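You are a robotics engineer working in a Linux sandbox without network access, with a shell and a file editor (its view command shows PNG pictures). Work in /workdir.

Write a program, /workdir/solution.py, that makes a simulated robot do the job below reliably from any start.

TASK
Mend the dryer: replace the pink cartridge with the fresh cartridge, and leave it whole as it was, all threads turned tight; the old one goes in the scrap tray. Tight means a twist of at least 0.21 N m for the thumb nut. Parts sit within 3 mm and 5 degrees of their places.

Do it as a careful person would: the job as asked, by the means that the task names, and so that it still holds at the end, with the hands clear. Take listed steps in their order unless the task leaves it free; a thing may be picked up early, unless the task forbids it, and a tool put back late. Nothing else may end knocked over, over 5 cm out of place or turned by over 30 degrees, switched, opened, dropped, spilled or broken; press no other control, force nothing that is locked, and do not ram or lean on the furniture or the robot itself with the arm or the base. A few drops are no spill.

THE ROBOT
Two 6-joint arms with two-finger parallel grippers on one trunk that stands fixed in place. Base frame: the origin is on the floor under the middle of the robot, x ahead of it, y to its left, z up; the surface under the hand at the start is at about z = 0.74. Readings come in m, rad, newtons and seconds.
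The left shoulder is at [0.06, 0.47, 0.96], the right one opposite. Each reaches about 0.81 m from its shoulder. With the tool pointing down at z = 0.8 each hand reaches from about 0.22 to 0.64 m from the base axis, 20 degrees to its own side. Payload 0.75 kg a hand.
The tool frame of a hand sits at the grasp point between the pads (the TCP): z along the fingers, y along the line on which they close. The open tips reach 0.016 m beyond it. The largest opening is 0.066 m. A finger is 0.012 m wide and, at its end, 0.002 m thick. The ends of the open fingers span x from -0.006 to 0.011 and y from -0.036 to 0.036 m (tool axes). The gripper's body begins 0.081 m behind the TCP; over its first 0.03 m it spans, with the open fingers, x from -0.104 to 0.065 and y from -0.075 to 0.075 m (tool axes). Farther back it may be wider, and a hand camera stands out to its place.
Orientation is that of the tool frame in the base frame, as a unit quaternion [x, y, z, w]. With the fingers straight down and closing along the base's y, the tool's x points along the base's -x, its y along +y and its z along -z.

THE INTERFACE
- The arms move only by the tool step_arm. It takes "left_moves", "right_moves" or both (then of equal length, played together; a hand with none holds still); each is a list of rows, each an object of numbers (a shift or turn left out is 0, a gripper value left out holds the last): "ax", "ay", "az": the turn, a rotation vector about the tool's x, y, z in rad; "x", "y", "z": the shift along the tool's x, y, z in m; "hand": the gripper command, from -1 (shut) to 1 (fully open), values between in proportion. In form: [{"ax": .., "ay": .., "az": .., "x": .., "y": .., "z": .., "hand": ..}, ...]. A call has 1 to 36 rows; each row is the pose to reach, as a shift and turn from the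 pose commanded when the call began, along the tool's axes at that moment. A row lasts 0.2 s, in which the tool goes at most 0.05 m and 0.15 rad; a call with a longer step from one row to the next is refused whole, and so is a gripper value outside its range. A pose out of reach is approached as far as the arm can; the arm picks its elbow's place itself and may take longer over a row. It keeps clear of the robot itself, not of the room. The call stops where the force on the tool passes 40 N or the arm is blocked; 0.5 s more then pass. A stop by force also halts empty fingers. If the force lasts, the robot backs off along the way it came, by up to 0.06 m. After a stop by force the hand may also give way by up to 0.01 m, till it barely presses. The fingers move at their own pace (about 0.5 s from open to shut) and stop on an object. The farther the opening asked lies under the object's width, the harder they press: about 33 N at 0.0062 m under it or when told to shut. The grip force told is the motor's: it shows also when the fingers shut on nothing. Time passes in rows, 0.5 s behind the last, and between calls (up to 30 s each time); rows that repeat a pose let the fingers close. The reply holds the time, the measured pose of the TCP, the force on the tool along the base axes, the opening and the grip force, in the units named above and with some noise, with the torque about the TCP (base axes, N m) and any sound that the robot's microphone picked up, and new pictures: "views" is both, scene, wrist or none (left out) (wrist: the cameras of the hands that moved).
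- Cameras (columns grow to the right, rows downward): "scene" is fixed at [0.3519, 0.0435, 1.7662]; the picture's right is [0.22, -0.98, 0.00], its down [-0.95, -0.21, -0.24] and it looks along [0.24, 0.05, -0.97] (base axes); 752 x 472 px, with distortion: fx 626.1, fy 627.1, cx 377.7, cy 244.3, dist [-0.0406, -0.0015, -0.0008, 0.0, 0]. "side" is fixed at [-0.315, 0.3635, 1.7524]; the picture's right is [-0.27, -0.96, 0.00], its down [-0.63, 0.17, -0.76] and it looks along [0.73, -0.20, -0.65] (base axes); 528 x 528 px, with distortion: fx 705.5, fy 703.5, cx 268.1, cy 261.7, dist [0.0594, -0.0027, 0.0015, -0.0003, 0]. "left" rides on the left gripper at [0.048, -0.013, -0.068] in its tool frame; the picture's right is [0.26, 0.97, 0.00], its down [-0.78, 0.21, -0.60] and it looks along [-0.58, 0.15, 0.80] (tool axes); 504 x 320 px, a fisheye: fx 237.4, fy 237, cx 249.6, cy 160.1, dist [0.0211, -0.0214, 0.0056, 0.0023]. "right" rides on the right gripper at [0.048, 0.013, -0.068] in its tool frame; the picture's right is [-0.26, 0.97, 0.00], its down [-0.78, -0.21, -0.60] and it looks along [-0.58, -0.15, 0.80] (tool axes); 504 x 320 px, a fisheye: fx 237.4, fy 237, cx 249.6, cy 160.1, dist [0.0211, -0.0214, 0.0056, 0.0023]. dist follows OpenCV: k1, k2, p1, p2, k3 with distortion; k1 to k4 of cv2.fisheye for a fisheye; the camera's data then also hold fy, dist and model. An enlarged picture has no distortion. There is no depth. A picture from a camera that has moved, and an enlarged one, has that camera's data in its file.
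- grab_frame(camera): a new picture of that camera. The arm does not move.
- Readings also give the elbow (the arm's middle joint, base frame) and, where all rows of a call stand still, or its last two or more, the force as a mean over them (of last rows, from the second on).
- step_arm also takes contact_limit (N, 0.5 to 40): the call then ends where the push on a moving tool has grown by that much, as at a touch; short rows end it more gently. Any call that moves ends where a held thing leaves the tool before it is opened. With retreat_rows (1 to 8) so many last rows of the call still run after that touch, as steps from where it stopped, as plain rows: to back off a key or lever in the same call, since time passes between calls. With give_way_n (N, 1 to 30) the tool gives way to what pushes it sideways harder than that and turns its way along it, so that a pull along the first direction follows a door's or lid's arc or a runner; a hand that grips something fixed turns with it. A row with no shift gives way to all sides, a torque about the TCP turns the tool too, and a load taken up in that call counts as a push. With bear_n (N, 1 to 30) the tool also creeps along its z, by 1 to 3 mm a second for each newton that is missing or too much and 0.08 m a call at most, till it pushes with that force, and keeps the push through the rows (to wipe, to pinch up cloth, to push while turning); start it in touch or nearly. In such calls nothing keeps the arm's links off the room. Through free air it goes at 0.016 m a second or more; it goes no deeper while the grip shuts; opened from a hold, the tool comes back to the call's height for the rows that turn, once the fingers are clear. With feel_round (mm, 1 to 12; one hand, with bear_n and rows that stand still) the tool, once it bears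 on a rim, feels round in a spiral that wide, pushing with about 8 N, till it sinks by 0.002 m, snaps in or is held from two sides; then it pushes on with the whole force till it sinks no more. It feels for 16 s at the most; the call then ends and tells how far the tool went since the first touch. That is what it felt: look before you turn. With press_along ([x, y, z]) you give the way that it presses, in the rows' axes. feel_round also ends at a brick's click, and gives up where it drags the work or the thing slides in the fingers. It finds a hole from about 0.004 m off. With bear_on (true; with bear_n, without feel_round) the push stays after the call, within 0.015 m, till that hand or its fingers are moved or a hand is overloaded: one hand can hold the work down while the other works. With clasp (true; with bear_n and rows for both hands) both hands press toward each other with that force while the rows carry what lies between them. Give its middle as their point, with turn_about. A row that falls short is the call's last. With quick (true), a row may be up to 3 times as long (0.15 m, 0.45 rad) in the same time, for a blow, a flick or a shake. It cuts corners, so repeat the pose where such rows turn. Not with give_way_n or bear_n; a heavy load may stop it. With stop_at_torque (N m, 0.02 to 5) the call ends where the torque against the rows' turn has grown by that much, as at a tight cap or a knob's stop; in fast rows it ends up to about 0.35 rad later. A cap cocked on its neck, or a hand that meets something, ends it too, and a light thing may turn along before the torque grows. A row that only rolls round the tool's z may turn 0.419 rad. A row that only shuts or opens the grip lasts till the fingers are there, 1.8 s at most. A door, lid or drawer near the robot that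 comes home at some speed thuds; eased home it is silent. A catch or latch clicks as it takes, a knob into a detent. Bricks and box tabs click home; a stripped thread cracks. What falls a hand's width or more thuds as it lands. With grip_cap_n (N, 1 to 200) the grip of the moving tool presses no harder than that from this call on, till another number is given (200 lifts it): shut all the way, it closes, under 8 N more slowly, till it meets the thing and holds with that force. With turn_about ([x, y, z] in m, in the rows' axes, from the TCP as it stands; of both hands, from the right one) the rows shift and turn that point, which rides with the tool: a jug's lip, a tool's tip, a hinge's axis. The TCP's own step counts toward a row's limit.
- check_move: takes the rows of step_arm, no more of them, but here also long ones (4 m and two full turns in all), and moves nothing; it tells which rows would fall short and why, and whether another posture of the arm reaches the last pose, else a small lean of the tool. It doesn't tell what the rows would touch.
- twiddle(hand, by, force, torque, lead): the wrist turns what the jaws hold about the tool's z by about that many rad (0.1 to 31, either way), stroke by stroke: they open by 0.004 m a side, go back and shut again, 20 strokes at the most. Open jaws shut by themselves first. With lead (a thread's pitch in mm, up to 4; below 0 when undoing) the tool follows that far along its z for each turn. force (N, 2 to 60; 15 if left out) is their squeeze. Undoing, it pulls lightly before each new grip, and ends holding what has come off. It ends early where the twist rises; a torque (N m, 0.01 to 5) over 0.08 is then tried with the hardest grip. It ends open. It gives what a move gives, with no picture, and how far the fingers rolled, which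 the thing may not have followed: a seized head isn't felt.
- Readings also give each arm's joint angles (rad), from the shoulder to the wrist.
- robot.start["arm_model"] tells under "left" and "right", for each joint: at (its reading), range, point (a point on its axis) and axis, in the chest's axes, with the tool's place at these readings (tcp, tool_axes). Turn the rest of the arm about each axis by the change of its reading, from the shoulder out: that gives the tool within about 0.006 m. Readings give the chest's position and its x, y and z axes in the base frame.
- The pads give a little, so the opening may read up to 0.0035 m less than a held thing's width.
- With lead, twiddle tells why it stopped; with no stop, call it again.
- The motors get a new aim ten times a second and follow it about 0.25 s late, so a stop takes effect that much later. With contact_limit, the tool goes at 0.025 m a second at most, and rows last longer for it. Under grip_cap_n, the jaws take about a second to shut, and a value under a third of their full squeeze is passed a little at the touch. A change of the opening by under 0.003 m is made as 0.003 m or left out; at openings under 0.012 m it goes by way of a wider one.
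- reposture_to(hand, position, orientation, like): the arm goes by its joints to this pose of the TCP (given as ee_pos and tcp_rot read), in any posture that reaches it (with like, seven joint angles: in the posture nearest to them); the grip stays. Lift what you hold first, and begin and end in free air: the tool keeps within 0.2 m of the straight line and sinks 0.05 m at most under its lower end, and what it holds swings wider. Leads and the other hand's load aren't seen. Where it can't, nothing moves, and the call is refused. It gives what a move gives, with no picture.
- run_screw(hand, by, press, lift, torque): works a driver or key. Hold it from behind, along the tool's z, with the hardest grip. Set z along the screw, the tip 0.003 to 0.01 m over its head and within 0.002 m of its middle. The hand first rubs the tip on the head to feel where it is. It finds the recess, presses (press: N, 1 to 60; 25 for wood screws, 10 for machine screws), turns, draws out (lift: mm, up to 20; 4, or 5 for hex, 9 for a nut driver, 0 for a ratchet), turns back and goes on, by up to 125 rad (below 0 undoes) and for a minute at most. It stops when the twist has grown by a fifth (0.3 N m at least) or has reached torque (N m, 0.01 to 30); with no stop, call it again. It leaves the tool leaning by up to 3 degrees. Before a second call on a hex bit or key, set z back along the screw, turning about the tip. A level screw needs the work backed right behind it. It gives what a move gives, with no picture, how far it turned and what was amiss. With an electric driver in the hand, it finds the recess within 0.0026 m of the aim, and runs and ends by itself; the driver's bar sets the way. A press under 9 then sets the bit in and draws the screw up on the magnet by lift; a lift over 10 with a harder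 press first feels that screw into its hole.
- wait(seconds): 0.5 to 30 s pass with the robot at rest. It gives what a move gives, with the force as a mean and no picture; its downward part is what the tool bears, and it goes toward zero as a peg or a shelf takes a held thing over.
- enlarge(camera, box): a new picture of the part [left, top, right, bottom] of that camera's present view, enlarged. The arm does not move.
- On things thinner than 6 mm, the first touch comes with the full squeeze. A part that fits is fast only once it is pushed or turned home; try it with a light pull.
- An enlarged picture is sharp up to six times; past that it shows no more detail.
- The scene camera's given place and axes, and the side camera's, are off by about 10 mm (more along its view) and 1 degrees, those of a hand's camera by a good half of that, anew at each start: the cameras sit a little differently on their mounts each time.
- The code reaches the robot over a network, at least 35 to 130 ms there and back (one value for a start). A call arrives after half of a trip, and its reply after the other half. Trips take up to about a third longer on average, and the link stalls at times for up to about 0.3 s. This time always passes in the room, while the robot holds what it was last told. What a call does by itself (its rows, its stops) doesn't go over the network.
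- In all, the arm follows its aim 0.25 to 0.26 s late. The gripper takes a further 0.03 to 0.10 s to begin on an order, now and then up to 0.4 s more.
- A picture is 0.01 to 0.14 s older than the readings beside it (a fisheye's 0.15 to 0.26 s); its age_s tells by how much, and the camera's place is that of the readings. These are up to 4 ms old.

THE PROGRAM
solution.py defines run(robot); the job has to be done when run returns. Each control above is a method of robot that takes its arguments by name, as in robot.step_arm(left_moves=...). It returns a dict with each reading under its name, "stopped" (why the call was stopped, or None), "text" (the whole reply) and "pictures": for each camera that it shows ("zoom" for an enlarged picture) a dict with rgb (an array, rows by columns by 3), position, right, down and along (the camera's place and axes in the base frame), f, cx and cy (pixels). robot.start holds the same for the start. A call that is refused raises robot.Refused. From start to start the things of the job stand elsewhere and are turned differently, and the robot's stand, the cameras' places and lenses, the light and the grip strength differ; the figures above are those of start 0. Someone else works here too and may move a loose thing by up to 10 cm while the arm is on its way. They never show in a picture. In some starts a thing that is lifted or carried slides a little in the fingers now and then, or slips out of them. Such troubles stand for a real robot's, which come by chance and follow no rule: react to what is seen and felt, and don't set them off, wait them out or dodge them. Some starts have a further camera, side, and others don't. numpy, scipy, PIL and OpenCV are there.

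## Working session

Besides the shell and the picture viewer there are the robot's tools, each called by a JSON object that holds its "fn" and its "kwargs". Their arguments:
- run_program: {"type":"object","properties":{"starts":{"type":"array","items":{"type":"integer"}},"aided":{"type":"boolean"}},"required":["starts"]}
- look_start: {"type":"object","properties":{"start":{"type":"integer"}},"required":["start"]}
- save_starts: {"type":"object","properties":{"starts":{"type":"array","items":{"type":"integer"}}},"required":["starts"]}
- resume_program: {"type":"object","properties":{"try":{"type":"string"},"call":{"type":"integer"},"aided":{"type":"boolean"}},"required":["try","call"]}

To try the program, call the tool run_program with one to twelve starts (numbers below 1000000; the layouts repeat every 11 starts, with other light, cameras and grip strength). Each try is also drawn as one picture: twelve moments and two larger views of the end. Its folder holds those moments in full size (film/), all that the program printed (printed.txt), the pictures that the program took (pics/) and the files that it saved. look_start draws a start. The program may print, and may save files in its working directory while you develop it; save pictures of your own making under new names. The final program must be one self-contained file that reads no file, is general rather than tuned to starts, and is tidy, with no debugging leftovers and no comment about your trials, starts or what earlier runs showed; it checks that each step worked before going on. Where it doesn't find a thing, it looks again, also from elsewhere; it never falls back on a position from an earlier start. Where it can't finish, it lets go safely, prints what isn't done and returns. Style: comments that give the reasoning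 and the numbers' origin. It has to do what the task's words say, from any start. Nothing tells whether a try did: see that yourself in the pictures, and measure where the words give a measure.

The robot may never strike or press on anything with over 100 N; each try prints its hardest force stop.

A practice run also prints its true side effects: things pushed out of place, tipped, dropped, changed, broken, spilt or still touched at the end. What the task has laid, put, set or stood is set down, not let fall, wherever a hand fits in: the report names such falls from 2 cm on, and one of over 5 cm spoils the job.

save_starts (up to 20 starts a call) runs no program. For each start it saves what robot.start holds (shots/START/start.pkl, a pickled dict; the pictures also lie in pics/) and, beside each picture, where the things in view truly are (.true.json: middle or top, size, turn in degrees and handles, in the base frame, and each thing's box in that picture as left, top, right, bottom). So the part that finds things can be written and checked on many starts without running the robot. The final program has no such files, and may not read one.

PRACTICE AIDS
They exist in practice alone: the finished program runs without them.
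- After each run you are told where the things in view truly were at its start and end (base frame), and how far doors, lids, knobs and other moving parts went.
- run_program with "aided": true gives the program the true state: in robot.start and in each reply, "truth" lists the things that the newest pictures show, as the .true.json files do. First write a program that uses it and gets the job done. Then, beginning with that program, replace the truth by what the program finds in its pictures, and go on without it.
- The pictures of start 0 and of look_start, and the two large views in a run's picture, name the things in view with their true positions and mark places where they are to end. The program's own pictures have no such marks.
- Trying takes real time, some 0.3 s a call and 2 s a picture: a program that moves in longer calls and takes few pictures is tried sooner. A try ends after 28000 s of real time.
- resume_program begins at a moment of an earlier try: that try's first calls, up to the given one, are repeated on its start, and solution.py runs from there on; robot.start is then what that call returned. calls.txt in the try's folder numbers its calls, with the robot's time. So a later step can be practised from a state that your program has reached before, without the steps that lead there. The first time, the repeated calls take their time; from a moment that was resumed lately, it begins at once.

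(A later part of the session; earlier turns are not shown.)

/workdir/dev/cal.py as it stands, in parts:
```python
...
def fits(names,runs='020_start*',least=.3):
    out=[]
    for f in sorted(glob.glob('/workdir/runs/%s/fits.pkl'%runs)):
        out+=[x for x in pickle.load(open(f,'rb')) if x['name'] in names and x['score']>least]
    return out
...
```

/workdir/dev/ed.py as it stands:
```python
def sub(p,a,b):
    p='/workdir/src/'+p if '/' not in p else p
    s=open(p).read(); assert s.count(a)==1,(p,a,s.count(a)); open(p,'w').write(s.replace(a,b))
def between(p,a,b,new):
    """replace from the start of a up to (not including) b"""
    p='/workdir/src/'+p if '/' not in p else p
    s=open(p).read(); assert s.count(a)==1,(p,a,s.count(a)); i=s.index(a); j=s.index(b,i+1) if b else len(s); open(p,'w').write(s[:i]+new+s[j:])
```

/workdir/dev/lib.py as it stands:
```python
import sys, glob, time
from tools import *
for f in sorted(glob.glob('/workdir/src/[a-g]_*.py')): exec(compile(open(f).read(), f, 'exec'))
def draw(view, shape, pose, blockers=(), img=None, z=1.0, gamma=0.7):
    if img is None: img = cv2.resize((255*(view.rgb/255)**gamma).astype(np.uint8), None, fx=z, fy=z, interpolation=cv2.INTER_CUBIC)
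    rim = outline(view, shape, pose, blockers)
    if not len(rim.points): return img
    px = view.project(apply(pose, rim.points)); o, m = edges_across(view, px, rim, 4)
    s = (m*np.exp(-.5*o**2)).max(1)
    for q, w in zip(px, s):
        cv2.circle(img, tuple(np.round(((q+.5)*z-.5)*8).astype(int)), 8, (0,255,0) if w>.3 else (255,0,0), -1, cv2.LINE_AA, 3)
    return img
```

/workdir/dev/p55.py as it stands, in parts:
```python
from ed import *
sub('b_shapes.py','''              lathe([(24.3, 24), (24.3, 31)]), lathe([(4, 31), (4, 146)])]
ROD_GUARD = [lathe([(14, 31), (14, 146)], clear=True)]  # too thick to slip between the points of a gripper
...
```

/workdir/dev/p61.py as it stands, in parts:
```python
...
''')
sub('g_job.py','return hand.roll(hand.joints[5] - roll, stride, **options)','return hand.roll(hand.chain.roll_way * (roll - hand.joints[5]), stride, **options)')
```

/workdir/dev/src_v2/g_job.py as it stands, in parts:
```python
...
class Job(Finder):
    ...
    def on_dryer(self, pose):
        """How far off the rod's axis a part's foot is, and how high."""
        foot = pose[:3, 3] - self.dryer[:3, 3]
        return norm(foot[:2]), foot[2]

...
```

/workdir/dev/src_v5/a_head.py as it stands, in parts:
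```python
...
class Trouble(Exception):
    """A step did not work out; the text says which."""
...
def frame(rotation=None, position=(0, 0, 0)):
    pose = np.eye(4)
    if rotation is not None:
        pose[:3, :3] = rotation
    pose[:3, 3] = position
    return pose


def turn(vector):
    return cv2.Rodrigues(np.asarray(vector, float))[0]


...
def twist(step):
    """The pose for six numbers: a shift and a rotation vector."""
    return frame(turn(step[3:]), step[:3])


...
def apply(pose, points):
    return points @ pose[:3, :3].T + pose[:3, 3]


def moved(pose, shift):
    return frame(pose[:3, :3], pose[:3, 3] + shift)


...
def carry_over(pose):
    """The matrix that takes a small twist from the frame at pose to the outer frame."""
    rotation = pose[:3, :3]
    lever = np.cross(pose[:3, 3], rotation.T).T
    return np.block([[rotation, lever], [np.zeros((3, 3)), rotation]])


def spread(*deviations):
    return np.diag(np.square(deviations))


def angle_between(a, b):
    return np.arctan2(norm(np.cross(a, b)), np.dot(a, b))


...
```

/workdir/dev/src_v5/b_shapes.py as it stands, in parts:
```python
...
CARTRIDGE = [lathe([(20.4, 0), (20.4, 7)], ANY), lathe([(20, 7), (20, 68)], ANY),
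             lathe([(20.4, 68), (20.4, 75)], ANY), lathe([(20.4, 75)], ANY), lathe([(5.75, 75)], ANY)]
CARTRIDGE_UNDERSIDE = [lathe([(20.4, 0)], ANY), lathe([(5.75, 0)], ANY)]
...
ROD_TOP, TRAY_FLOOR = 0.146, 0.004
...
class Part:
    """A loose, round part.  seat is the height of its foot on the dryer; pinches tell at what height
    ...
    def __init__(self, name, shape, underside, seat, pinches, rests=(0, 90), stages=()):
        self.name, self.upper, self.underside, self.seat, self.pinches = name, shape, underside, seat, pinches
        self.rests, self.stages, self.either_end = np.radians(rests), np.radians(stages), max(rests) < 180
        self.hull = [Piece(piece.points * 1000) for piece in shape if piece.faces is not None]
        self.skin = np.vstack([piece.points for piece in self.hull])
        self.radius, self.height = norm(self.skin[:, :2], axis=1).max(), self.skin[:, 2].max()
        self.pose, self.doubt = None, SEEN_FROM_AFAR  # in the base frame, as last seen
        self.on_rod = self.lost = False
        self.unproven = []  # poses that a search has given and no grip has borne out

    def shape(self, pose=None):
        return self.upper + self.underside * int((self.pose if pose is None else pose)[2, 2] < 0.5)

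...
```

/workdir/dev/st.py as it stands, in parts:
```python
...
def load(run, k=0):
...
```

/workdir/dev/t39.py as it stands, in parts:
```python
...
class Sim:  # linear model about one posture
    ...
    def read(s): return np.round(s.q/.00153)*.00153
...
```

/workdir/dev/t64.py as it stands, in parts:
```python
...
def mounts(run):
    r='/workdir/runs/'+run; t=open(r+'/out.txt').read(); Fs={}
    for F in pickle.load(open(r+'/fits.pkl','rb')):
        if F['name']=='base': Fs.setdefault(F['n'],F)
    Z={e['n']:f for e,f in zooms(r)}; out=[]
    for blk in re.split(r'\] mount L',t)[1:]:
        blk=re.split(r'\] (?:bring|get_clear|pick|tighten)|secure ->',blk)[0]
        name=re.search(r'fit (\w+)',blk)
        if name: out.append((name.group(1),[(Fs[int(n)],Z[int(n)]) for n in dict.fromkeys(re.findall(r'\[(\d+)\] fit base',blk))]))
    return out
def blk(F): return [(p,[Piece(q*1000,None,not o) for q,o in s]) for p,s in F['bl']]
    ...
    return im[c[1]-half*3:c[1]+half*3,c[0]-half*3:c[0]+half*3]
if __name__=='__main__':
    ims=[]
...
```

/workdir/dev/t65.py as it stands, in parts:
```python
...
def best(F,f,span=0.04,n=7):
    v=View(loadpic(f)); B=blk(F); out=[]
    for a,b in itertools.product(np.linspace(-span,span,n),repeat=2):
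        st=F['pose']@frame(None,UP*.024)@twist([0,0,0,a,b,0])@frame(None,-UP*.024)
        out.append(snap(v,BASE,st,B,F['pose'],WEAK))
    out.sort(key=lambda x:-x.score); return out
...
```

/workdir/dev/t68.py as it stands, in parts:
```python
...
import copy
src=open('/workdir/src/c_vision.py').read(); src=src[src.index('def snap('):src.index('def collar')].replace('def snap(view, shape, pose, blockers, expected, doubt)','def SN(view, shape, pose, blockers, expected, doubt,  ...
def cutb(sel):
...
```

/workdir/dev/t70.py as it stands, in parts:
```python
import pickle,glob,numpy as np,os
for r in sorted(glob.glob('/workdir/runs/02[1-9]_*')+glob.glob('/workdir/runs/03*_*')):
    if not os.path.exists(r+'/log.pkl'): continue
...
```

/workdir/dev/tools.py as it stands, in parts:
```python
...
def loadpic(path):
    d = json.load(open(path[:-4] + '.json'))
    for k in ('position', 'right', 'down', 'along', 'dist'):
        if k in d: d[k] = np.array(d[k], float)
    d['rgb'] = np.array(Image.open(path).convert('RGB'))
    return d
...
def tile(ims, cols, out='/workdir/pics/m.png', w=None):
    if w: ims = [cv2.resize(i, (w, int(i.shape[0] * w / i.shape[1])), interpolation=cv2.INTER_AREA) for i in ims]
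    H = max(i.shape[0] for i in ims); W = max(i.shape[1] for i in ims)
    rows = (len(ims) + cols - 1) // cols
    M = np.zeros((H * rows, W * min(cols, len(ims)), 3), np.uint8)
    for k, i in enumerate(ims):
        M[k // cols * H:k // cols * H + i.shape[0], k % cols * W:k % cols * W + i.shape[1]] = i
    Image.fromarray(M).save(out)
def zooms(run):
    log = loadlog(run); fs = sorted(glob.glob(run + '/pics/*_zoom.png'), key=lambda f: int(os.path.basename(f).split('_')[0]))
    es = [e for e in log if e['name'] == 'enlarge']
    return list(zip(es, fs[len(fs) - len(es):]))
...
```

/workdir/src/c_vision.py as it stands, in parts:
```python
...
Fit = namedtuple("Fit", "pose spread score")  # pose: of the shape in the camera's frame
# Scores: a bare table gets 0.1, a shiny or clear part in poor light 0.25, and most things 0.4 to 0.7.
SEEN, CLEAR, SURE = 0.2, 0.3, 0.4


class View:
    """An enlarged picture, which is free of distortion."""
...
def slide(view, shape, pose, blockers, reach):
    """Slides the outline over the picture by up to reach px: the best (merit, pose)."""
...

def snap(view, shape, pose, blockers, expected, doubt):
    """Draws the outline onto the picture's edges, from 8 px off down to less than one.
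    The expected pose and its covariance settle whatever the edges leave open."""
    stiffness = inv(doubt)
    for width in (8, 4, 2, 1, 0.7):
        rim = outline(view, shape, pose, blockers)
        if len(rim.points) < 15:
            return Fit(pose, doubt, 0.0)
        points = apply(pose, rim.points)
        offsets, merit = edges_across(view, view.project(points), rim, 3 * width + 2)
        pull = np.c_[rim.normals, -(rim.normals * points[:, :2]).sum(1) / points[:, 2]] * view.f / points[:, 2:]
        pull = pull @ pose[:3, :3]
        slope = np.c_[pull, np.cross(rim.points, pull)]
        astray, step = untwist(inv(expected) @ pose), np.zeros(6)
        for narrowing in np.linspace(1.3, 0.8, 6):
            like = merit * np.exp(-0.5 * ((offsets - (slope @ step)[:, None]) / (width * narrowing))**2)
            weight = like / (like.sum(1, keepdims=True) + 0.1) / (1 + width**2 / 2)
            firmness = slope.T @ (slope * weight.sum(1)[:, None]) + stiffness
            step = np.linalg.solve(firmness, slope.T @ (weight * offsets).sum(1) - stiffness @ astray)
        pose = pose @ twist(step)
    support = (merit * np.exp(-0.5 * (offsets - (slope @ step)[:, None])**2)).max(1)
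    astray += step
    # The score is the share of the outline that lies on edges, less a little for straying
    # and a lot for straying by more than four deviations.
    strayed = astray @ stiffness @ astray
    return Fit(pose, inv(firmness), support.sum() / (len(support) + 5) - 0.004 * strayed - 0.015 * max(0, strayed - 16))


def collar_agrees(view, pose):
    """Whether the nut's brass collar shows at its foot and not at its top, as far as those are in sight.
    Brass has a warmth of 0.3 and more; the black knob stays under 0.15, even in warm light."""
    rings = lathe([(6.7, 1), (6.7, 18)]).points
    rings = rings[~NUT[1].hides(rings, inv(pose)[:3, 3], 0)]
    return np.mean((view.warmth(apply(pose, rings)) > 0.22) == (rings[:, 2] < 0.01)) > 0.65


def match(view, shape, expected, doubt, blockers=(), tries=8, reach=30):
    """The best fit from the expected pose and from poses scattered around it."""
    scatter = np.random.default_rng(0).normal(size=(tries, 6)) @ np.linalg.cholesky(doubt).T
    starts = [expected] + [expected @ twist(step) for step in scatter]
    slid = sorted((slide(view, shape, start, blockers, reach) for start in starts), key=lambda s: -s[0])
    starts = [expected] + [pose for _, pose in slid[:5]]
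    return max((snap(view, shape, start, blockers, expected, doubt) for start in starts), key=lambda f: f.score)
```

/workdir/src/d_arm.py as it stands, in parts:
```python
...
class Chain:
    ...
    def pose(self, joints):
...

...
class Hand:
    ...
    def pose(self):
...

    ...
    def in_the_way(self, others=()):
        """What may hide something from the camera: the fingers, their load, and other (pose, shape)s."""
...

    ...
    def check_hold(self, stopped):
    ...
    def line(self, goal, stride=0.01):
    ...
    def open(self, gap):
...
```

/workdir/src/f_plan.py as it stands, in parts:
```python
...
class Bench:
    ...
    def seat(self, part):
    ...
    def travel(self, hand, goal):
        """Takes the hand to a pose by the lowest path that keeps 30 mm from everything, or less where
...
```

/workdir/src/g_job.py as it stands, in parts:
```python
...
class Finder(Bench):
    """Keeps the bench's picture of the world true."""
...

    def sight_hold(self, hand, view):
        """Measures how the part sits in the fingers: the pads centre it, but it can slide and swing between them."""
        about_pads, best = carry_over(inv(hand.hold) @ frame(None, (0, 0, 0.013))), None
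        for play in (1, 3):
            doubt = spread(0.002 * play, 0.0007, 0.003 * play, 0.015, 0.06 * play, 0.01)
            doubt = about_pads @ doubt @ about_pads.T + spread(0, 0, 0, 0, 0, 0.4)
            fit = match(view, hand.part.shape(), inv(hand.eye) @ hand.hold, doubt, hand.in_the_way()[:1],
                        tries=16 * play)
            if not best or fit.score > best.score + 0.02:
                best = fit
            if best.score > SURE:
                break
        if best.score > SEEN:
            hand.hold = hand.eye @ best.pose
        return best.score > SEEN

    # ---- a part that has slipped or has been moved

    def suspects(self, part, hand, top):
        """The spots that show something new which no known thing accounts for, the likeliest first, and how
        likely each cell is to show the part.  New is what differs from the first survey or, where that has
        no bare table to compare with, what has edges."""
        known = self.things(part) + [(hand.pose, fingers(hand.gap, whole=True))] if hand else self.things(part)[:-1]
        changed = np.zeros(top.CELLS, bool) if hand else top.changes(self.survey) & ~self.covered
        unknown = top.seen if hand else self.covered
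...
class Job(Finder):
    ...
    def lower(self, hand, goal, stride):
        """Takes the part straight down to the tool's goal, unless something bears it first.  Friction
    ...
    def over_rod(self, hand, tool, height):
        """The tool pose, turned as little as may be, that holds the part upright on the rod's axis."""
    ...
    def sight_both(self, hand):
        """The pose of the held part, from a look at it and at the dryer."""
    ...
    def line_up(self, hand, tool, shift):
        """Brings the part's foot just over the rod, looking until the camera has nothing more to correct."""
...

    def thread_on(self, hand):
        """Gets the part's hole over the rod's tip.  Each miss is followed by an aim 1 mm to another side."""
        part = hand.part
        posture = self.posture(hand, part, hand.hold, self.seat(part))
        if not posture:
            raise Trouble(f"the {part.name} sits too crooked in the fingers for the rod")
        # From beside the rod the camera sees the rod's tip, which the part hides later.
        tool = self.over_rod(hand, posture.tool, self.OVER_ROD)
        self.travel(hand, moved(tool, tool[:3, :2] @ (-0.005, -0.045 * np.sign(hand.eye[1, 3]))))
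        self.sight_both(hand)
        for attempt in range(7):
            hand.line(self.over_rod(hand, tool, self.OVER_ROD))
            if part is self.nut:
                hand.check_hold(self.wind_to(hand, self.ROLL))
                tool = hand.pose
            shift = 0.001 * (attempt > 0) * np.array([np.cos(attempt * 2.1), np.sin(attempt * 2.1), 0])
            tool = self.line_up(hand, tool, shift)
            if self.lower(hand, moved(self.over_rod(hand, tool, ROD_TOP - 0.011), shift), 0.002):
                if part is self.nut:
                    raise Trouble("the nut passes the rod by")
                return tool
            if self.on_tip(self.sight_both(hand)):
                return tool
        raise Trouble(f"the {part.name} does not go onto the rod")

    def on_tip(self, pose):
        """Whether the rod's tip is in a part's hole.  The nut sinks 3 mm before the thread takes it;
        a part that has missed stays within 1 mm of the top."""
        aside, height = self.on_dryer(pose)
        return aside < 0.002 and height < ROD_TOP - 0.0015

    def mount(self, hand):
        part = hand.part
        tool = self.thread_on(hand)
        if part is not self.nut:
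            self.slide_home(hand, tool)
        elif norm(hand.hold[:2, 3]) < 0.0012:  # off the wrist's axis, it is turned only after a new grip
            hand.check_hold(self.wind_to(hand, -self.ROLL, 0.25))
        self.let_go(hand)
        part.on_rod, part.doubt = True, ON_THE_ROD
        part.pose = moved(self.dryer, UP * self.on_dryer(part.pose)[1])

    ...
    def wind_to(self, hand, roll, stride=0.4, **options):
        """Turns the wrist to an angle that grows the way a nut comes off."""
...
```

View /workdir/pics/m.png

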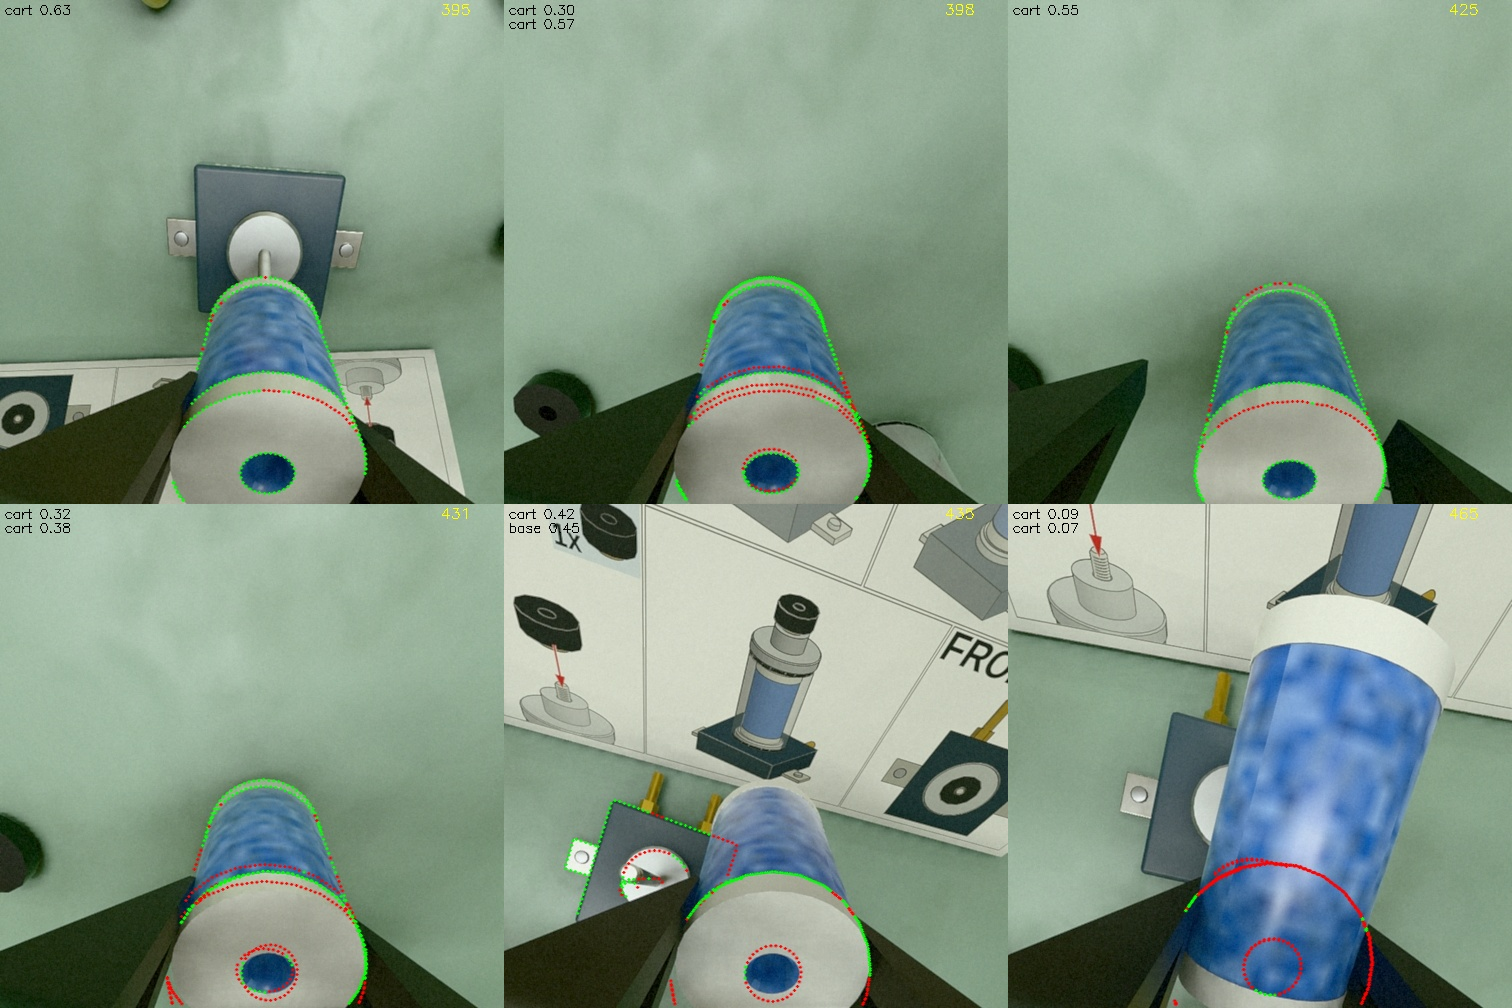

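```bash
cd /workdir/dev && cat > t77.py <<'EOF'
# benchmark of match variants on recorded fits
import os
from t64 import *
src=open('/workdir/dev/src_v5/c_vision.py').read(); src=src[src.index('def snap('):src.index('def collar')].replace('def snap(view, shape, pose, blockers, expected, doubt)','def SN(view, shape, pose, blockers, expected, doubt, widths)').replace('(8, 4, 2, 1, 0.7)','widths'); exec(src)
SH=dict(nut=(NUT,NUT_UNDERSIDE),lid=(LID,LID_UNDERSIDE),jacket=(JACKET,JACKET_UNDERSIDE),cart=(CARTRIDGE,CARTRIDGE_UNDERSIDE),base=(BASE,[]))
def cases(run,every=1):
    r='/workdir/runs/'+run; Z={e['n']:f for e,f in zooms(r)}; seen=set(); k=0
    for F in pickle.load(open(r+'/fits.pkl','rb')):
        if F['name'] in SH and (F['n'],F['name']) not in seen and F['n'] in Z and F['score']>0.2:
            seen.add((F['n'],F['name'])); k+=1
            if k%every==0 or F['score']<0.33: yield F,Z[F['n']]
def hop(v,shape,best,B,E,D,count,ks,widths,seed=0):
    rng=np.random.default_rng(seed); S=inv(D); hist=[]
    for i in range(count):
        k=ks[i%len(ks)]; C=inv((inv(best.spread)-S)/k**2+S); C=(C+C.T)/2
        f=SN(v,shape,best.pose@twist(np.linalg.cholesky(C)@rng.normal(size=6)),B,E,D,widths)
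        if f.score>best.score: best=f
        hist.append(best)
    return hist
if __name__=='__main__':
    res=[]
    runs=[os.path.basename(r) for r in sorted(glob.glob('/workdir/runs/032_*'))]
    for run in runs[int(sys.argv[1])::2]:
        for F,f in cases(run,4):
            v=View(loadpic(f)); B=blk(F); shape=SH[F['name']][0]; E,D=F['expected'],F['doubt']
            t=time.process_time(); old=SN(v,shape,F['pose'],B,E,D,(.7,)); fine=SN(v,shape,E,B,E,D,(2,1,.7)); t1=time.process_time()
            b=max(old,fine,key=lambda x:x.score); H={}
            for name,ks,w in (('a',(10,),(2,1,.7)),('b',(20,),(2,1,.7)),('c',(20,),(3,1.5,.7)),('d',(40,),(3,1.5,.7))):
                H[name]=[(x.score,x.pose) for x in hop(v,shape,b,B,E,D,16,ks,w)]
            res.append(dict(run=run,n=F['n'],name=F['name'],held=F['held'],old=(old.score,old.pose),fine=(fine.score,fine.pose),H=H,t=t1-t))
        pickle.dump(res,open('bench%s.pkl'%sys.argv[1],'wb')); print(run,len(res),flush=True)
EOF
export OMP_NUM_THREADS=1; (timeout 570 python3 t77.py 0 > o1.txt 2>&1 & timeout 570 python3 t77.py 1 > o2.txt 2>&1; wait); cat o1.txt o2.txt
```

```text
032_start14 25
032_start17 51
032_start19 52
032_start21 53
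032_start23 96
032_start27 103
032_start15 26
032_start18 51
032_start20 83
032_start22 121
032_start24 125
032_start33 157
```

```bash
cd /workdir/dev && cat > t78.py <<'EOF'
from lib import *
np.set_printoptions(precision=2)
R=pickle.load(open('bench0.pkl','rb'))+pickle.load(open('bench1.pkl','rb'))
key=dict(base=.146,cart=0,jacket=0,lid=0,nut=0)
for r in R:
    r['gold']=max([r['old'],r['fine']]+[h[-1] for h in r['H'].values()],key=lambda x:x[0])
def off(r,x): return norm(apply(x[1],UP*key[r['name']])-apply(r['gold'][1],UP*key[r['name']]))*1e3
print('time fine+1',np.mean([r['t'] for r in R]))
for nm,get in [('old',lambda r:r['old']),('old+fine',lambda r:max(r['old'],r['fine'],key=lambda x:x[0]))]+[(k+str(n),lambda r,k=k,n=n:r['H'][k][n-1]) for k in 'abcd' for n in (4,8,16)]:
    d=np.array([r['gold'][0]-get(r)[0] for r in R]); o=np.array([off(r,get(r)) for r in R])
    print(nm.ljust(9),'loss>.01 %d >.03 %d >.08 %d'%((d>.01).sum(),(d>.03).sum(),(d>.08).sum()),' off>0.7mm %d >1.5 %d >3 %d'%((o>.7).sum(),(o>1.5).sum(),(o>3).sum()),len(R))
for r in R:
    if off(r,r['old'])>1.0: print(r['run'],r['n'],r['name'],r['held'],'old %.2f fine %.2f gold %.2f'%(r['old'][0],r['fine'][0],r['gold'][0]),'off %.1f'%off(r,r['old']),'tilt %.1f'%np.degrees(angle_between(r['old'][1][:3,2],r['gold'][1][:3,2])))
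EOF
python3 t78.py
```

```text
time fine+1 0.027722763011537938
old       loss>.01 36 >.03 27 >.08 18  off>0.7mm 30 >1.5 25 >3 20 260
old+fine  loss>.01 17 >.03 10 >.08 4  off>0.7mm 14 >1.5 8 >3 6 260
a4        loss>.01 9 >.03 4 >.08 1  off>0.7mm 8 >1.5 3 >3 3 260
a8        loss>.01 9 >.03 4 >.08 1  off>0.7mm 7 >1.5 3 >3 3 260
a16       loss>.01 6 >.03 4 >.08 1  off>0.7mm 6 >1.5 3 >3 3 260
b4        loss>.01 6 >.03 4 >.08 1  off>0.7mm 6 >1.5 4 >3 3 260
b8        loss>.01 6 >.03 4 >.08 1  off>0.7mm 6 >1.5 4 >3 3 260
b16       loss>.01 5 >.03 4 >.08 1  off>0.7mm 6 >1.5 4 >3 3 260
c4        loss>.01 9 >.03 5 >.08 1  off>0.7mm 10 >1.5 5 >3 4 260
c8        loss>.01 9 >.03 4 >.08 1  off>0.7mm 10 >1.5 5 >3 4 260
c16       loss>.01 8 >.03 4 >.08 1  off>0.7mm 10 >1.5 5 >3 4 260
d4        loss>.01 11 >.03 4 >.08 1  off>0.7mm 10 >1.5 5 >3 4 260
d8        loss>.01 10 >.03 2 >.08 0  off>0.7mm 8 >1.5 3 >3 2 260
d16       loss>.01 3 >.03 0 >.08 0  off>0.7mm 5 >1.5 2 >3 1 260
032_start14 141 jacket False old 0.33 fine 0.38 gold 0.38 off 7.0 tilt 4.3
032_start14 266 jacket False old 0.28 fine 0.27 gold 0.31 off 1.5 tilt 0.3
032_start14 323 jacket False old 0.34 fine 0.38 gold 0.38 off 7.1 tilt 4.4
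032_start17 345 jacket True old 0.46 fine 0.55 gold 0.56 off 5.2 tilt 3.1
032_start17 351 jacket False old 0.27 fine 0.47 gold 0.48 off 6.0 tilt 3.7
032_start23 161 jacket False old 0.39 fine 0.40 gold 0.46 off 5.1 tilt 3.2
032_start23 179 jacket True old 0.48 fine 0.49 gold 0.52 off 3.2 tilt 0.1
032_start23 223 cart False old 0.25 fine 0.38 gold 0.40 off 2.4 tilt 1.5
032_start23 226 cart False old 0.44 fine 0.08 gold 0.50 off 1.2 tilt 0.3
032_start23 431 cart True old 0.33 fine 0.58 gold 0.58 off 1.8 tilt 1.7
032_start23 435 base False old 0.44 fine 0.22 gold 0.61 off 9.0 tilt 2.3
032_start27 150 jacket False old 0.39 fine 0.47 gold 0.48 off 4.2 tilt 2.5
032_start15 180 jacket False old 0.31 fine 0.30 gold 0.32 off 1.4 tilt 0.1
032_start15 276 jacket False old 0.30 fine 0.30 gold 0.33 off 1.6 tilt 0.1
032_start15 334 jacket False old 0.26 fine 0.46 gold 0.46 off 5.3 tilt 3.3
032_start18 149 jacket False old 0.36 fine 0.49 gold 0.49 off 4.5 tilt 2.8
032_start18 331 jacket False old 0.20 fine 0.47 gold 0.48 off 6.5 tilt 4.0
032_start20 140 jacket False old 0.25 fine 0.52 gold 0.52 off 5.9 tilt 3.5
032_start20 320 jacket True old 0.55 fine 0.59 gold 0.60 off 3.3 tilt 2.0
032_start22 262 cart False old 0.39 fine 0.02 gold 0.47 off 4.4 tilt 1.7
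032_start22 596 jacket False old 0.24 fine 0.53 gold 0.53 off 6.6 tilt 4.0
032_start22 693 lid True old 0.37 fine 0.39 gold 0.51 off 2.2 tilt 5.1
032_start22 696 lid True old 0.42 fine 0.43 gold 0.50 off 2.3 tilt 5.2
032_start24 76 nut False old 0.19 fine 0.06 gold 0.26 off 27.9 tilt 12.0
032_start24 253 nut False old 0.22 fine 0.09 gold 0.23 off 11.2 tilt 3.3
032_start24 341 nut False old 0.21 fine 0.10 gold 0.23 off 13.8 tilt 4.1
032_start33 446 jacket True old 0.38 fine 0.47 gold 0.47 off 3.8 tilt 2.9
032_start33 452 jacket False old 0.21 fine 0.46 gold 0.46 off 6.3 tilt 3.9
```

```bash
cd /workdir/dev && cat > p64.py <<'EOF'
from ed import *
sub('c_vision.py','''def snap(view, shape, pose, blockers, expected, doubt):
    """Draws the outline onto the picture's edges, from 8 px off down to less than one.
    The expected pose and its covariance settle whatever the edges leave open."""
    stiffness = inv(doubt)
    for width in (8, 4, 2, 1, 0.7):''','''def snap(view, shape, pose, blockers, expected, doubt, widths):
    """Draws the outline onto the picture's edges, from each of the widths (px) in turn.
    The expected pose and its covariance settle whatever the edges leave open."""
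    stiffness = inv(doubt)
    for width in widths:''')
between('c_vision.py','def match(view',None,'''def match(view, shape, expected, doubt, blockers=(), tries=8, reach=30):
    """The best fit from the expected pose and from poses scattered around it.  Rims that run side by side
    can catch each other's edges, so the best fit is then shaken, most where the picture holds it least."""
    dice = np.random.default_rng(0)

    def scattered(pose, covariance):
        return pose @ twist(np.linalg.cholesky(covariance) @ dice.normal(size=6))

    def better(best, start, widths):
        fit = snap(view, shape, start, blockers, expected, doubt, widths)
        return fit if fit.score > best.score else best

    starts = [expected] + [scattered(expected, doubt) for _ in range(tries)]
    slid = sorted((slide(view, shape, start, blockers, reach) for start in starts), key=lambda s: -s[0])
    best = Fit(expected, doubt, 0.0)
    for start in [expected] + [pose for _, pose in slid[:5]]:
        best = better(best, start, COARSE)
        if tries:
            best = better(best, start, FINE)
    for shake in (20, 40, 10) * 5 * bool(tries):  # in deviations of the fit, which are some 0.2 px
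        best = better(best, scattered(best.pose, inv(inv(best.spread) / shake**2 + inv(doubt))), FINE)
    return best


''')
sub('c_vision.py','''SEEN, CLEAR, SURE = 0.2, 0.3, 0.4
''','''SEEN, CLEAR, SURE = 0.2, 0.3, 0.4
COARSE, FINE = (8, 4, 2, 1, 0.7), (2, 1, 0.7)
''')
EOF
python3 p64.py; cat > t79.py <<'EOF'
from t77 import *
R=pickle.load(open('bench%s.pkl'%sys.argv[1],'rb')); res={}
runs=sorted({r['run'] for r in R})
for run in runs:
    for F,f in cases(run,4):
        v=View(loadpic(f)); t=time.process_time()
        x=match(v,SH[F['name']][0],F['expected'],F['doubt'],blk(F),tries=16 if F['held'] else 8)
        res[run,F['n'],F['name']]=(x.score,x.pose,time.process_time()-t)
pickle.dump(res,open('new%s.pkl'%sys.argv[1],'wb'))
EOF
cat > t80.py <<'EOF'
from lib import *
R=pickle.load(open('bench0.pkl','rb'))+pickle.load(open('bench1.pkl','rb')); N={**pickle.load(open('new0.pkl','rb')),**pickle.load(open('new1.pkl','rb'))}
key=dict(base=.146,cart=0,jacket=0,lid=0,nut=0)
for r in R:
    r['new']=N[r['run'],r['n'],r['name']]; r['gold']=max([r['old'],r['fine'],r['new']]+[h[-1] for h in r['H'].values()],key=lambda x:x[0])
def off(r,x): return norm(apply(x[1],UP*key[r['name']])-apply(r['gold'][1],UP*key[r['name']]))*1e3
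for nm in ('old','new'):
    d=np.array([r['gold'][0]-r[nm][0] for r in R]); o=np.array([off(r,r[nm]) for r in R])
    print(nm.ljust(9),'loss>.01 %d >.03 %d >.08 %d'%((d>.01).sum(),(d>.03).sum(),(d>.08).sum()),' off>0.7mm %d >1.5 %d >3 %d'%((o>.7).sum(),(o>1.5).sum(),(o>3).sum()),len(R))
print('time',np.mean([r['new'][2] for r in R]))
for r in R:
    if off(r,r['new'])>1.0 or r['new'][0]<.3: print(r['run'],r['n'],r['name'],r['held'],'old %.2f new %.2f gold %.2f'%(r['old'][0],r['new'][0],r['gold'][0]),'off %.1f'%off(r,r['new']),'tilt %.1f'%np.degrees(angle_between(r['new'][1][:3,2],r['gold'][1][:3,2])))
EOF
export OMP_NUM_THREADS=1; (timeout 570 python3 t79.py 0 > o1.txt 2>&1 & timeout 570 python3 t79.py 1 > o2.txt 2>&1; wait); cat o1.txt o2.txt; python3 t80.py
```

```text
old       loss>.01 37 >.03 29 >.08 19  off>0.7mm 31 >1.5 27 >3 22 260
new       loss>.01 3 >.03 2 >.08 1  off>0.7mm 3 >1.5 1 >3 1 260
time 0.7022053432615385
032_start14 294 jacket True old 0.42 new 0.42 gold 0.43 off 1.0 tilt 0.6
032_start23 179 jacket True old 0.48 new 0.49 gold 0.52 off 3.2 tilt 0.1
032_start22 693 lid True old 0.37 new 0.40 gold 0.51 off 1.3 tilt 4.7
032_start24 76 nut False old 0.19 new 0.27 gold 0.27 off 0.0 tilt 0.0
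032_start24 253 nut False old 0.22 new 0.27 gold 0.27 off 0.0 tilt 0.0
032_start24 341 nut False old 0.21 new 0.24 gold 0.24 off 0.0 tilt 0.0
```

```bash
cd /workdir/dev && cat > t81.py <<'EOF'
from t77 import *
import re
ims=[]
# first fits at which the part was not found
for r in sorted(glob.glob('/workdir/runs/02[1-9]_*')+glob.glob('/workdir/runs/03[0-2]_*')):
    if not os.path.exists(r+'/fits.pkl'): continue
    t=open(r+'/out.txt').read(); Z={e['n']:f for e,f in zooms(r)}; Fs=pickle.load(open(r+'/fits.pkl','rb'))
    for n in re.findall(r'\[(\d+)\] fit \w+ [^\n]*\nTrying again: the [a-z ]+ is not where',t):
        C=[F for F in Fs if F['n']==int(n) and F['name']!='base']; F=C[-1]
        if 'bl' not in F: continue
        v=View(loadpic(Z[int(n)])); sh=SH[F['name']][0]
        x=match(v,sh,F['expected'],F['doubt'],blk(F),tries=32,reach=45)
        print(r[14:],n,F['name'],'old %.2f new %.2f'%(max(c['score'] for c in C),x.score),flush=True)
        if x.score>.15: im=draw(v,sh,x.pose,blk(F),z=.75); cv2.putText(im,'%s %s %.2f'%(r[14:],n,x.score),(4,14),0,.5,(0,0,0)); ims.append(im)
tile(ims[:15],5)
EOF
python3 t81.py
```

```text
021_start4 377 lid old 0.01 new 0.02
025_start10 389 lid old 0.05 new 0.05
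025_start9 293 jacket old 0.28 new 0.30
025_start9 310 jacket old 0.28 new 0.39
025_start9 361 jacket old 0.21 new 0.26
025_start9 423 jacket old 0.24 new 0.24
026_start1 428 jacket old 0.19 new 0.24
026_start1 444 jacket old 0.20 new 0.21
026_start1 478 jacket old 0.21 new 0.22
026_start1 519 jacket old 0.26 new 0.31
026_start1 539 jacket old 0.16 new 0.24
026_start1 552 jacket old 0.17 new 0.17
026_start1 567 jacket old 0.20 new 0.21
026_start1 585 jacket old 0.13 new 0.14
026_start1 598 jacket old 0.12 new 0.12
026_start1 611 jacket old 0.25 new 0.29
026_start1 626 jacket old 0.15 new 0.16
026_start9 167 jacket old 0.04 new 0.06
027_start12 114 nut old 0.13 new 0.55
027_start12 450 lid old 0.27 new 0.28
027_start13 432 lid old 0.02 new 0.03
027_start16 243 cart old 0.03 new 0.05
029_start10 533 jacket old 0.19 new 0.29
029_start10 576 jacket old 0.17 new 0.18
029_start10 591 jacket old 0.16 new 0.21
030_start4 288 cart old 0.05 new 0.06
030_start6 464 lid old 0.02 new 0.03
030_start6 521 lid old 0.00 new 0.00
030_start6 633 nut old 0.00 new 0.00
032_start19 73 nut old 0.01 new 0.01
032_start19 127 nut old 0.04 new 0.14
032_start19 179 nut old 0.01 new 0.01
032_start19 230 nut old 0.00 new 0.00
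032_start19 284 nut old 0.00 new 0.00
032_start19 336 nut old 0.02 new 0.00
032_start19 387 nut old 0.01 new 0.01
032_start19 436 nut old 0.01 new 0.15
032_start19 485 nut old 0.01 new 0.01
032_start19 535 nut old 0.09 new 0.13
032_start19 584 nut old 0.13 new 0.18
032_start19 634 nut old 0.01 new 0.04
032_start21 78 nut old 0.00 new 0.00
032_start21 127 nut old 0.11 new 0.12
032_start21 225 nut old 0.07 new 0.08
032_start21 277 nut old 0.02 new 0.06
032_start21 327 nut old 0.00 new 0.00
032_start21 377 nut old 0.05 new 0.12
032_start21 428 nut old 0.11 new 0.15
032_start21 480 nut old 0.12 new 0.15
032_start21 532 nut old 0.12 new 0.15
032_start21 583 nut old 0.08 new 0.13
032_start21 633 nut old 0.00 new 0.00
032_start23 110 nut old 0.13 new 0.57
032_start24 76 nut old 0.23 new 0.27
032_start24 166 nut old 0.10 new 0.10
032_start24 253 nut old 0.22 new 0.23
032_start24 341 nut old 0.22 new 0.22
032_start24 428 nut old 0.10 new 0.11
032_start24 474 nut old 0.18 new 0.25
032_start24 520 nut old 0.10 new 0.12
032_start24 565 nut old 0.11 new 0.07
032_start33 460 lid old 0.02 new 0.04
```

View /workdir/pics/m.png

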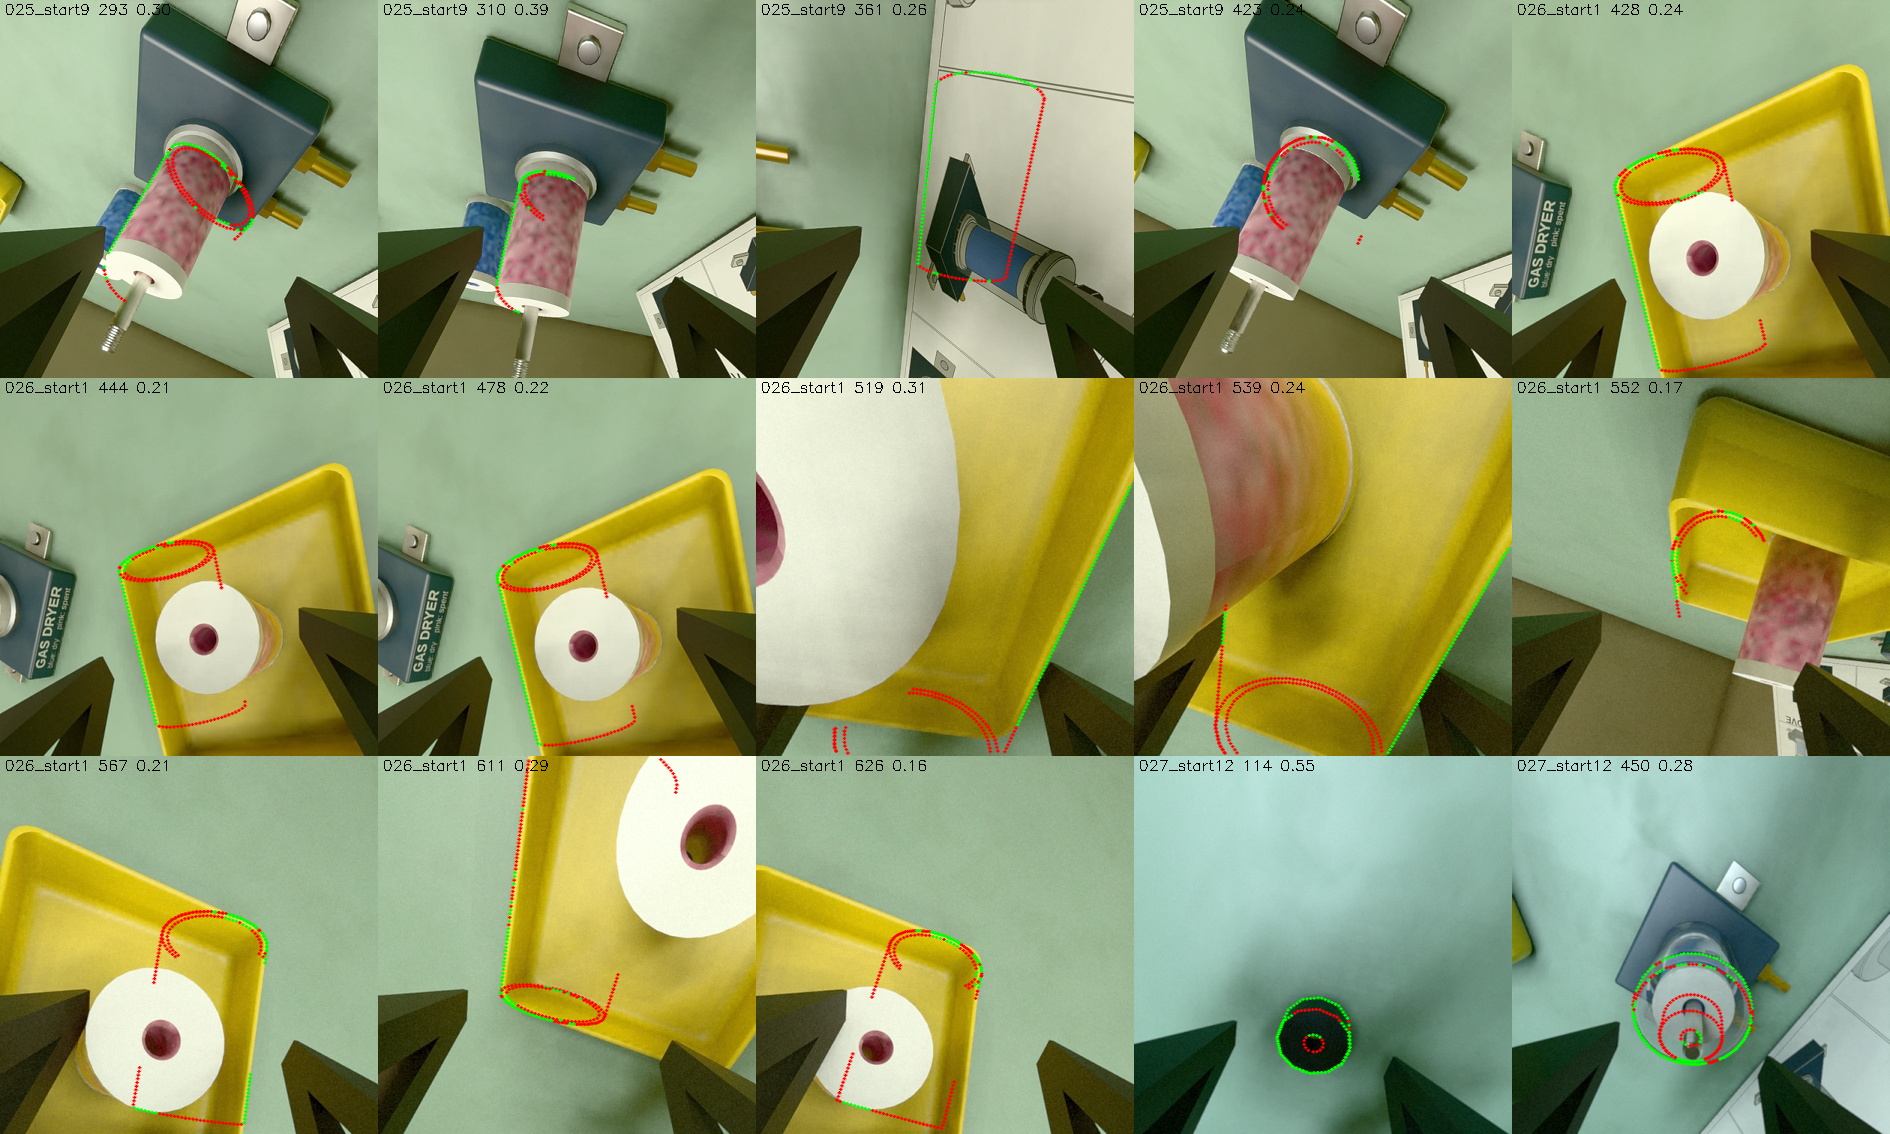

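```bash
cd /workdir/dev && cat t63.py; python3 t63.py 032 2>&1 | cut -c1-200
```

```text
import re,glob,sys,numpy as np
np.set_printoptions(precision=1,suppress=True,linewidth=200)
def nums(s): return np.array([float(x) for x in re.findall(r'-?\d+\.?\d*',s)])
for r in sorted(sum([glob.glob('/workdir/runs/%s_*'%a) for a in sys.argv[1:]],[])):
    t=open(r+'/out.txt').read(); out=[]
    for blk in re.split(r'\] mount L',t)[1:]:
        blk=re.split(r'\] (?:bring|get_clear|pick|tighten)|secure ->',blk)[0]
        name=re.search(r'fit (\w+)',blk)
        if not name: continue
        E=[nums(m) for m in re.findall(r'sight_dryer -> True err \[(.*?)\]',blk)]; F=[nums(m) for m in re.findall(r'fit base \S+ \[(.*?)\]',blk)]
        if len(E)<2: continue
        d=E[-1]-E[0]
        out.append('%s n%d b%.1f/%.1f d%.1f/%.1f'%(name.group(1)[0],blk.count('line_up'),np.linalg.norm(F[1][:2]),F[1][3],np.linalg.norm(d[:2]),np.linalg.norm(d[3:5])))
    print(r[-11:],' | '.join(out))
032_start14 c n1 b1.0/0.1 d1.6/0.2 | j n1 b1.4/0.2 d1.4/0.4 | l n1 b1.3/0.7 d1.3/0.1 | n n1 b0.2/0.4 d3.5/1.0
032_start15 c n1 b0.9/0.1 d0.6/0.2 | j n1 b1.1/0.2 d0.3/0.2 | l n1 b0.7/0.3 d0.6/0.3 | n n1 b3.9/1.2 d0.9/0.5
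032_start17 c n1 b0.9/0.1 d0.9/0.1 | j n1 b1.3/0.2 d0.8/0.1 | l n1 b1.3/0.2 d0.7/0.1 | n n1 b1.7/0.3 d0.5/0.3
032_start18 c n1 b2.3/0.5 d1.0/0.7 | j n1 b2.5/0.4 d1.1/0.5 | l n1 b1.7/0.5 d1.4/0.4 | n n1 b2.5/0.6 d1.5/0.6
032_start19 
032_start20 c n1 b3.3/0.6 d1.6/0.4 | j n1 b2.7/0.5 d0.8/0.3 | l n1 b2.2/0.5 d0.7/0.4 | n n1 b2.1/0.5 d1.3/0.6 | n n2 b2.1/0.4 d1.7/0.6
032_start21 
032_start22 c n1 b2.2/0.3 d0.5/0.4 | j n1 b2.8/0.5 d0.9/0.4 | l n1 b1.2/0.1 d0.3/0.9 | n n1 b2.6/0.9 d0.2/0.9
032_start23 c n7 b3.0/1.5 d6.7/2.6 | c n1 b5.1/0.5 d4.0/0.5 | c n1 b1.3/0.7 d1.9/1.4 | j n1 b1.5/0.3 d6.4/2.1 | l n1 b1.9/0.6 d0.7/0.6 | n n1 b3.3/0.7 d0.4/0.9
032_start24 
032_start27 
032_start33 c n1 b2.0/0.4 d0.7/0.5 | j n1 b2.7/0.5 d0.7/0.5 | l n1 b2.1/0.5 d0.9/0.4 | n n3 b5.0/0.9 d1.0/0.7
```

```bash
cd /workdir/dev && cat > p65.py <<'EOF'
from ed import *
between('g_job.py','    def sight_hold(self','    # ---- a part that has slipped','''    def sight_hold(self, hand, view):
        """Measures how the part sits in the fingers: the pads centre it, but it can slide and swing between them.
        The farther it would have had to go, the better that has to fit."""
        about_pads, best = carry_over(inv(hand.hold) @ frame(None, (0, 0, 0.013))), None
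        for play, enough in ((1, SURE), (3, SEEN), (9, 0)):
            doubt = spread(0.002 * play, 0.0007, 0.003 * play, 0.015, 0.06 * play, 0.01)
            doubt = about_pads @ doubt @ about_pads.T + spread(0, 0, 0, 0, 0, 0.4)
            fit = match(view, hand.part.shape(), inv(hand.eye) @ hand.hold, doubt, hand.in_the_way()[:1],
                        tries=16 * play)
            if not best or fit.score > best.score + 0.025 * play:
                best = fit
            if best.score > enough:
                break
        if best.score > SEEN:
            hand.hold = hand.eye @ best.pose
        return best.score > SEEN

''')
between('g_job.py','    def thread_on(self','    def mount(self','''    def thread_on(self, hand):
        """Gets the part's hole over the rod's tip.  After a miss it aims to three sides, by about the play
        of the tip in the hole; then it looks anew and aims wider."""
        part, fixes = hand.part, len(hand.fixes)
        posture = self.posture(hand, part, hand.hold, self.seat(part))
        if not posture:
            raise Trouble(f"the {part.name} sits too crooked in the fingers for the rod")
        tool, play = posture.tool, min(part.bore - 0.003, 0.003)
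        for width, side in itertools.product((0.8, 1.2, 1.6), range(4)):
            over = self.over_rod(hand, tool, self.OVER_ROD)
            if side == 0:  # from beside the rod the camera sees the rod's tip, which the part hides later
                over = self.over_rod(hand, posture.tool, self.OVER_ROD)
                if width > 1:
                    hand.line(moved(hand.pose, UP * 0.015))
                del hand.fixes[fixes:]
                self.travel(hand, moved(over, over[:3, :2] @ (-0.005, -0.045 * np.sign(hand.eye[1, 3]))))
                self.sight_both(hand)
            hand.line(self.over_rod(hand, over, self.OVER_ROD))
            if part is self.nut:
                hand.check_hold(self.wind_to(hand, self.ROLL))
            shift = turn(UP * 2.1 * (side + 1.25 * width))[:, 0] * width * play * (side > 0)
            tool = self.line_up(hand, hand.pose if part is self.nut else over, shift)
            if self.lower(hand, moved(self.over_rod(hand, tool, ROD_TOP - 0.011), shift), 0.002):
                if part is self.nut:
                    raise Trouble("the nut passes the rod by")
                return tool
            if self.on_tip(self.sight_both(hand)):
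                return tool
        raise Trouble(f"the {part.name} does not go onto the rod")

    def on_tip(self, pose):
        """Whether the rod's tip is in a part's hole.  The nut sinks 3 mm before the thread takes it;
        a part that has missed stays within 1 mm of the top."""
        aside, height = self.on_dryer(pose)
        return aside < 0.003 and height < ROD_TOP - 0.0015

''')
sub('b_shapes.py','''        self.pose, self.doubt = None''','''        self.bore = norm(shape[-1].points[0, :2])
        self.pose, self.doubt = None''')
EOF
python3 p65.py; cat > t82.py <<'EOF'
from t77 import *
r='/workdir/runs/032_start23'; Z={e['n']:f for e,f in zooms(r)}; Fs=pickle.load(open(r+'/fits.pkl','rb')); ims=[]
for n in (398,431,435,465,478):
    C=[F for F in Fs if F['n']==n and F['name']=='cart']; F=C[0]; v=View(loadpic(Z[n]))
    if n>431: F=dict(F,expected=[G for G in Fs if G['n']==431][0]['expected'])
    class H:
        eye=np.array(blk(F)[0][0]); eye=inv(eye); hold=eye@F['expected']; part=Part('c',CARTRIDGE,CARTRIDGE_UNDERSIDE,0,[(0,0)]); in_the_way=lambda: blk(F)
    H.part.pose=np.eye(4)
    t=time.time(); ok=Finder.sight_hold(None,H,v); print(n,ok,time.time()-t,np.degrees(H.hold[:2,2]),apply(H.hold,UP*.054)*1e3); ims.append(draw(v,CARTRIDGE,inv(H.eye)@H.hold,blk(F),z=.7))
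tile(ims,5)
EOF
python3 t82.py
```

```text
398 True 0.5431652069091797 [ 0.9444 -0.678 ] [ 2.6902 -0.0223 12.0736]
431 True 1.1712262630462646 [ 0.986  -0.4526] [ 3.1259  0.0119 12.8321]
435 True 0.8256001472473145 [ 0.9829 -0.4275] [ 3.0001 -0.0095 12.8428]
465 False 3.9262266159057617 [ 1.0021 -0.5665] [ 3.2849 -0.     12.8037]
478 False 4.411522626876831 [ 1.0021 -0.5665] [ 3.2849 -0.     12.8037]
```

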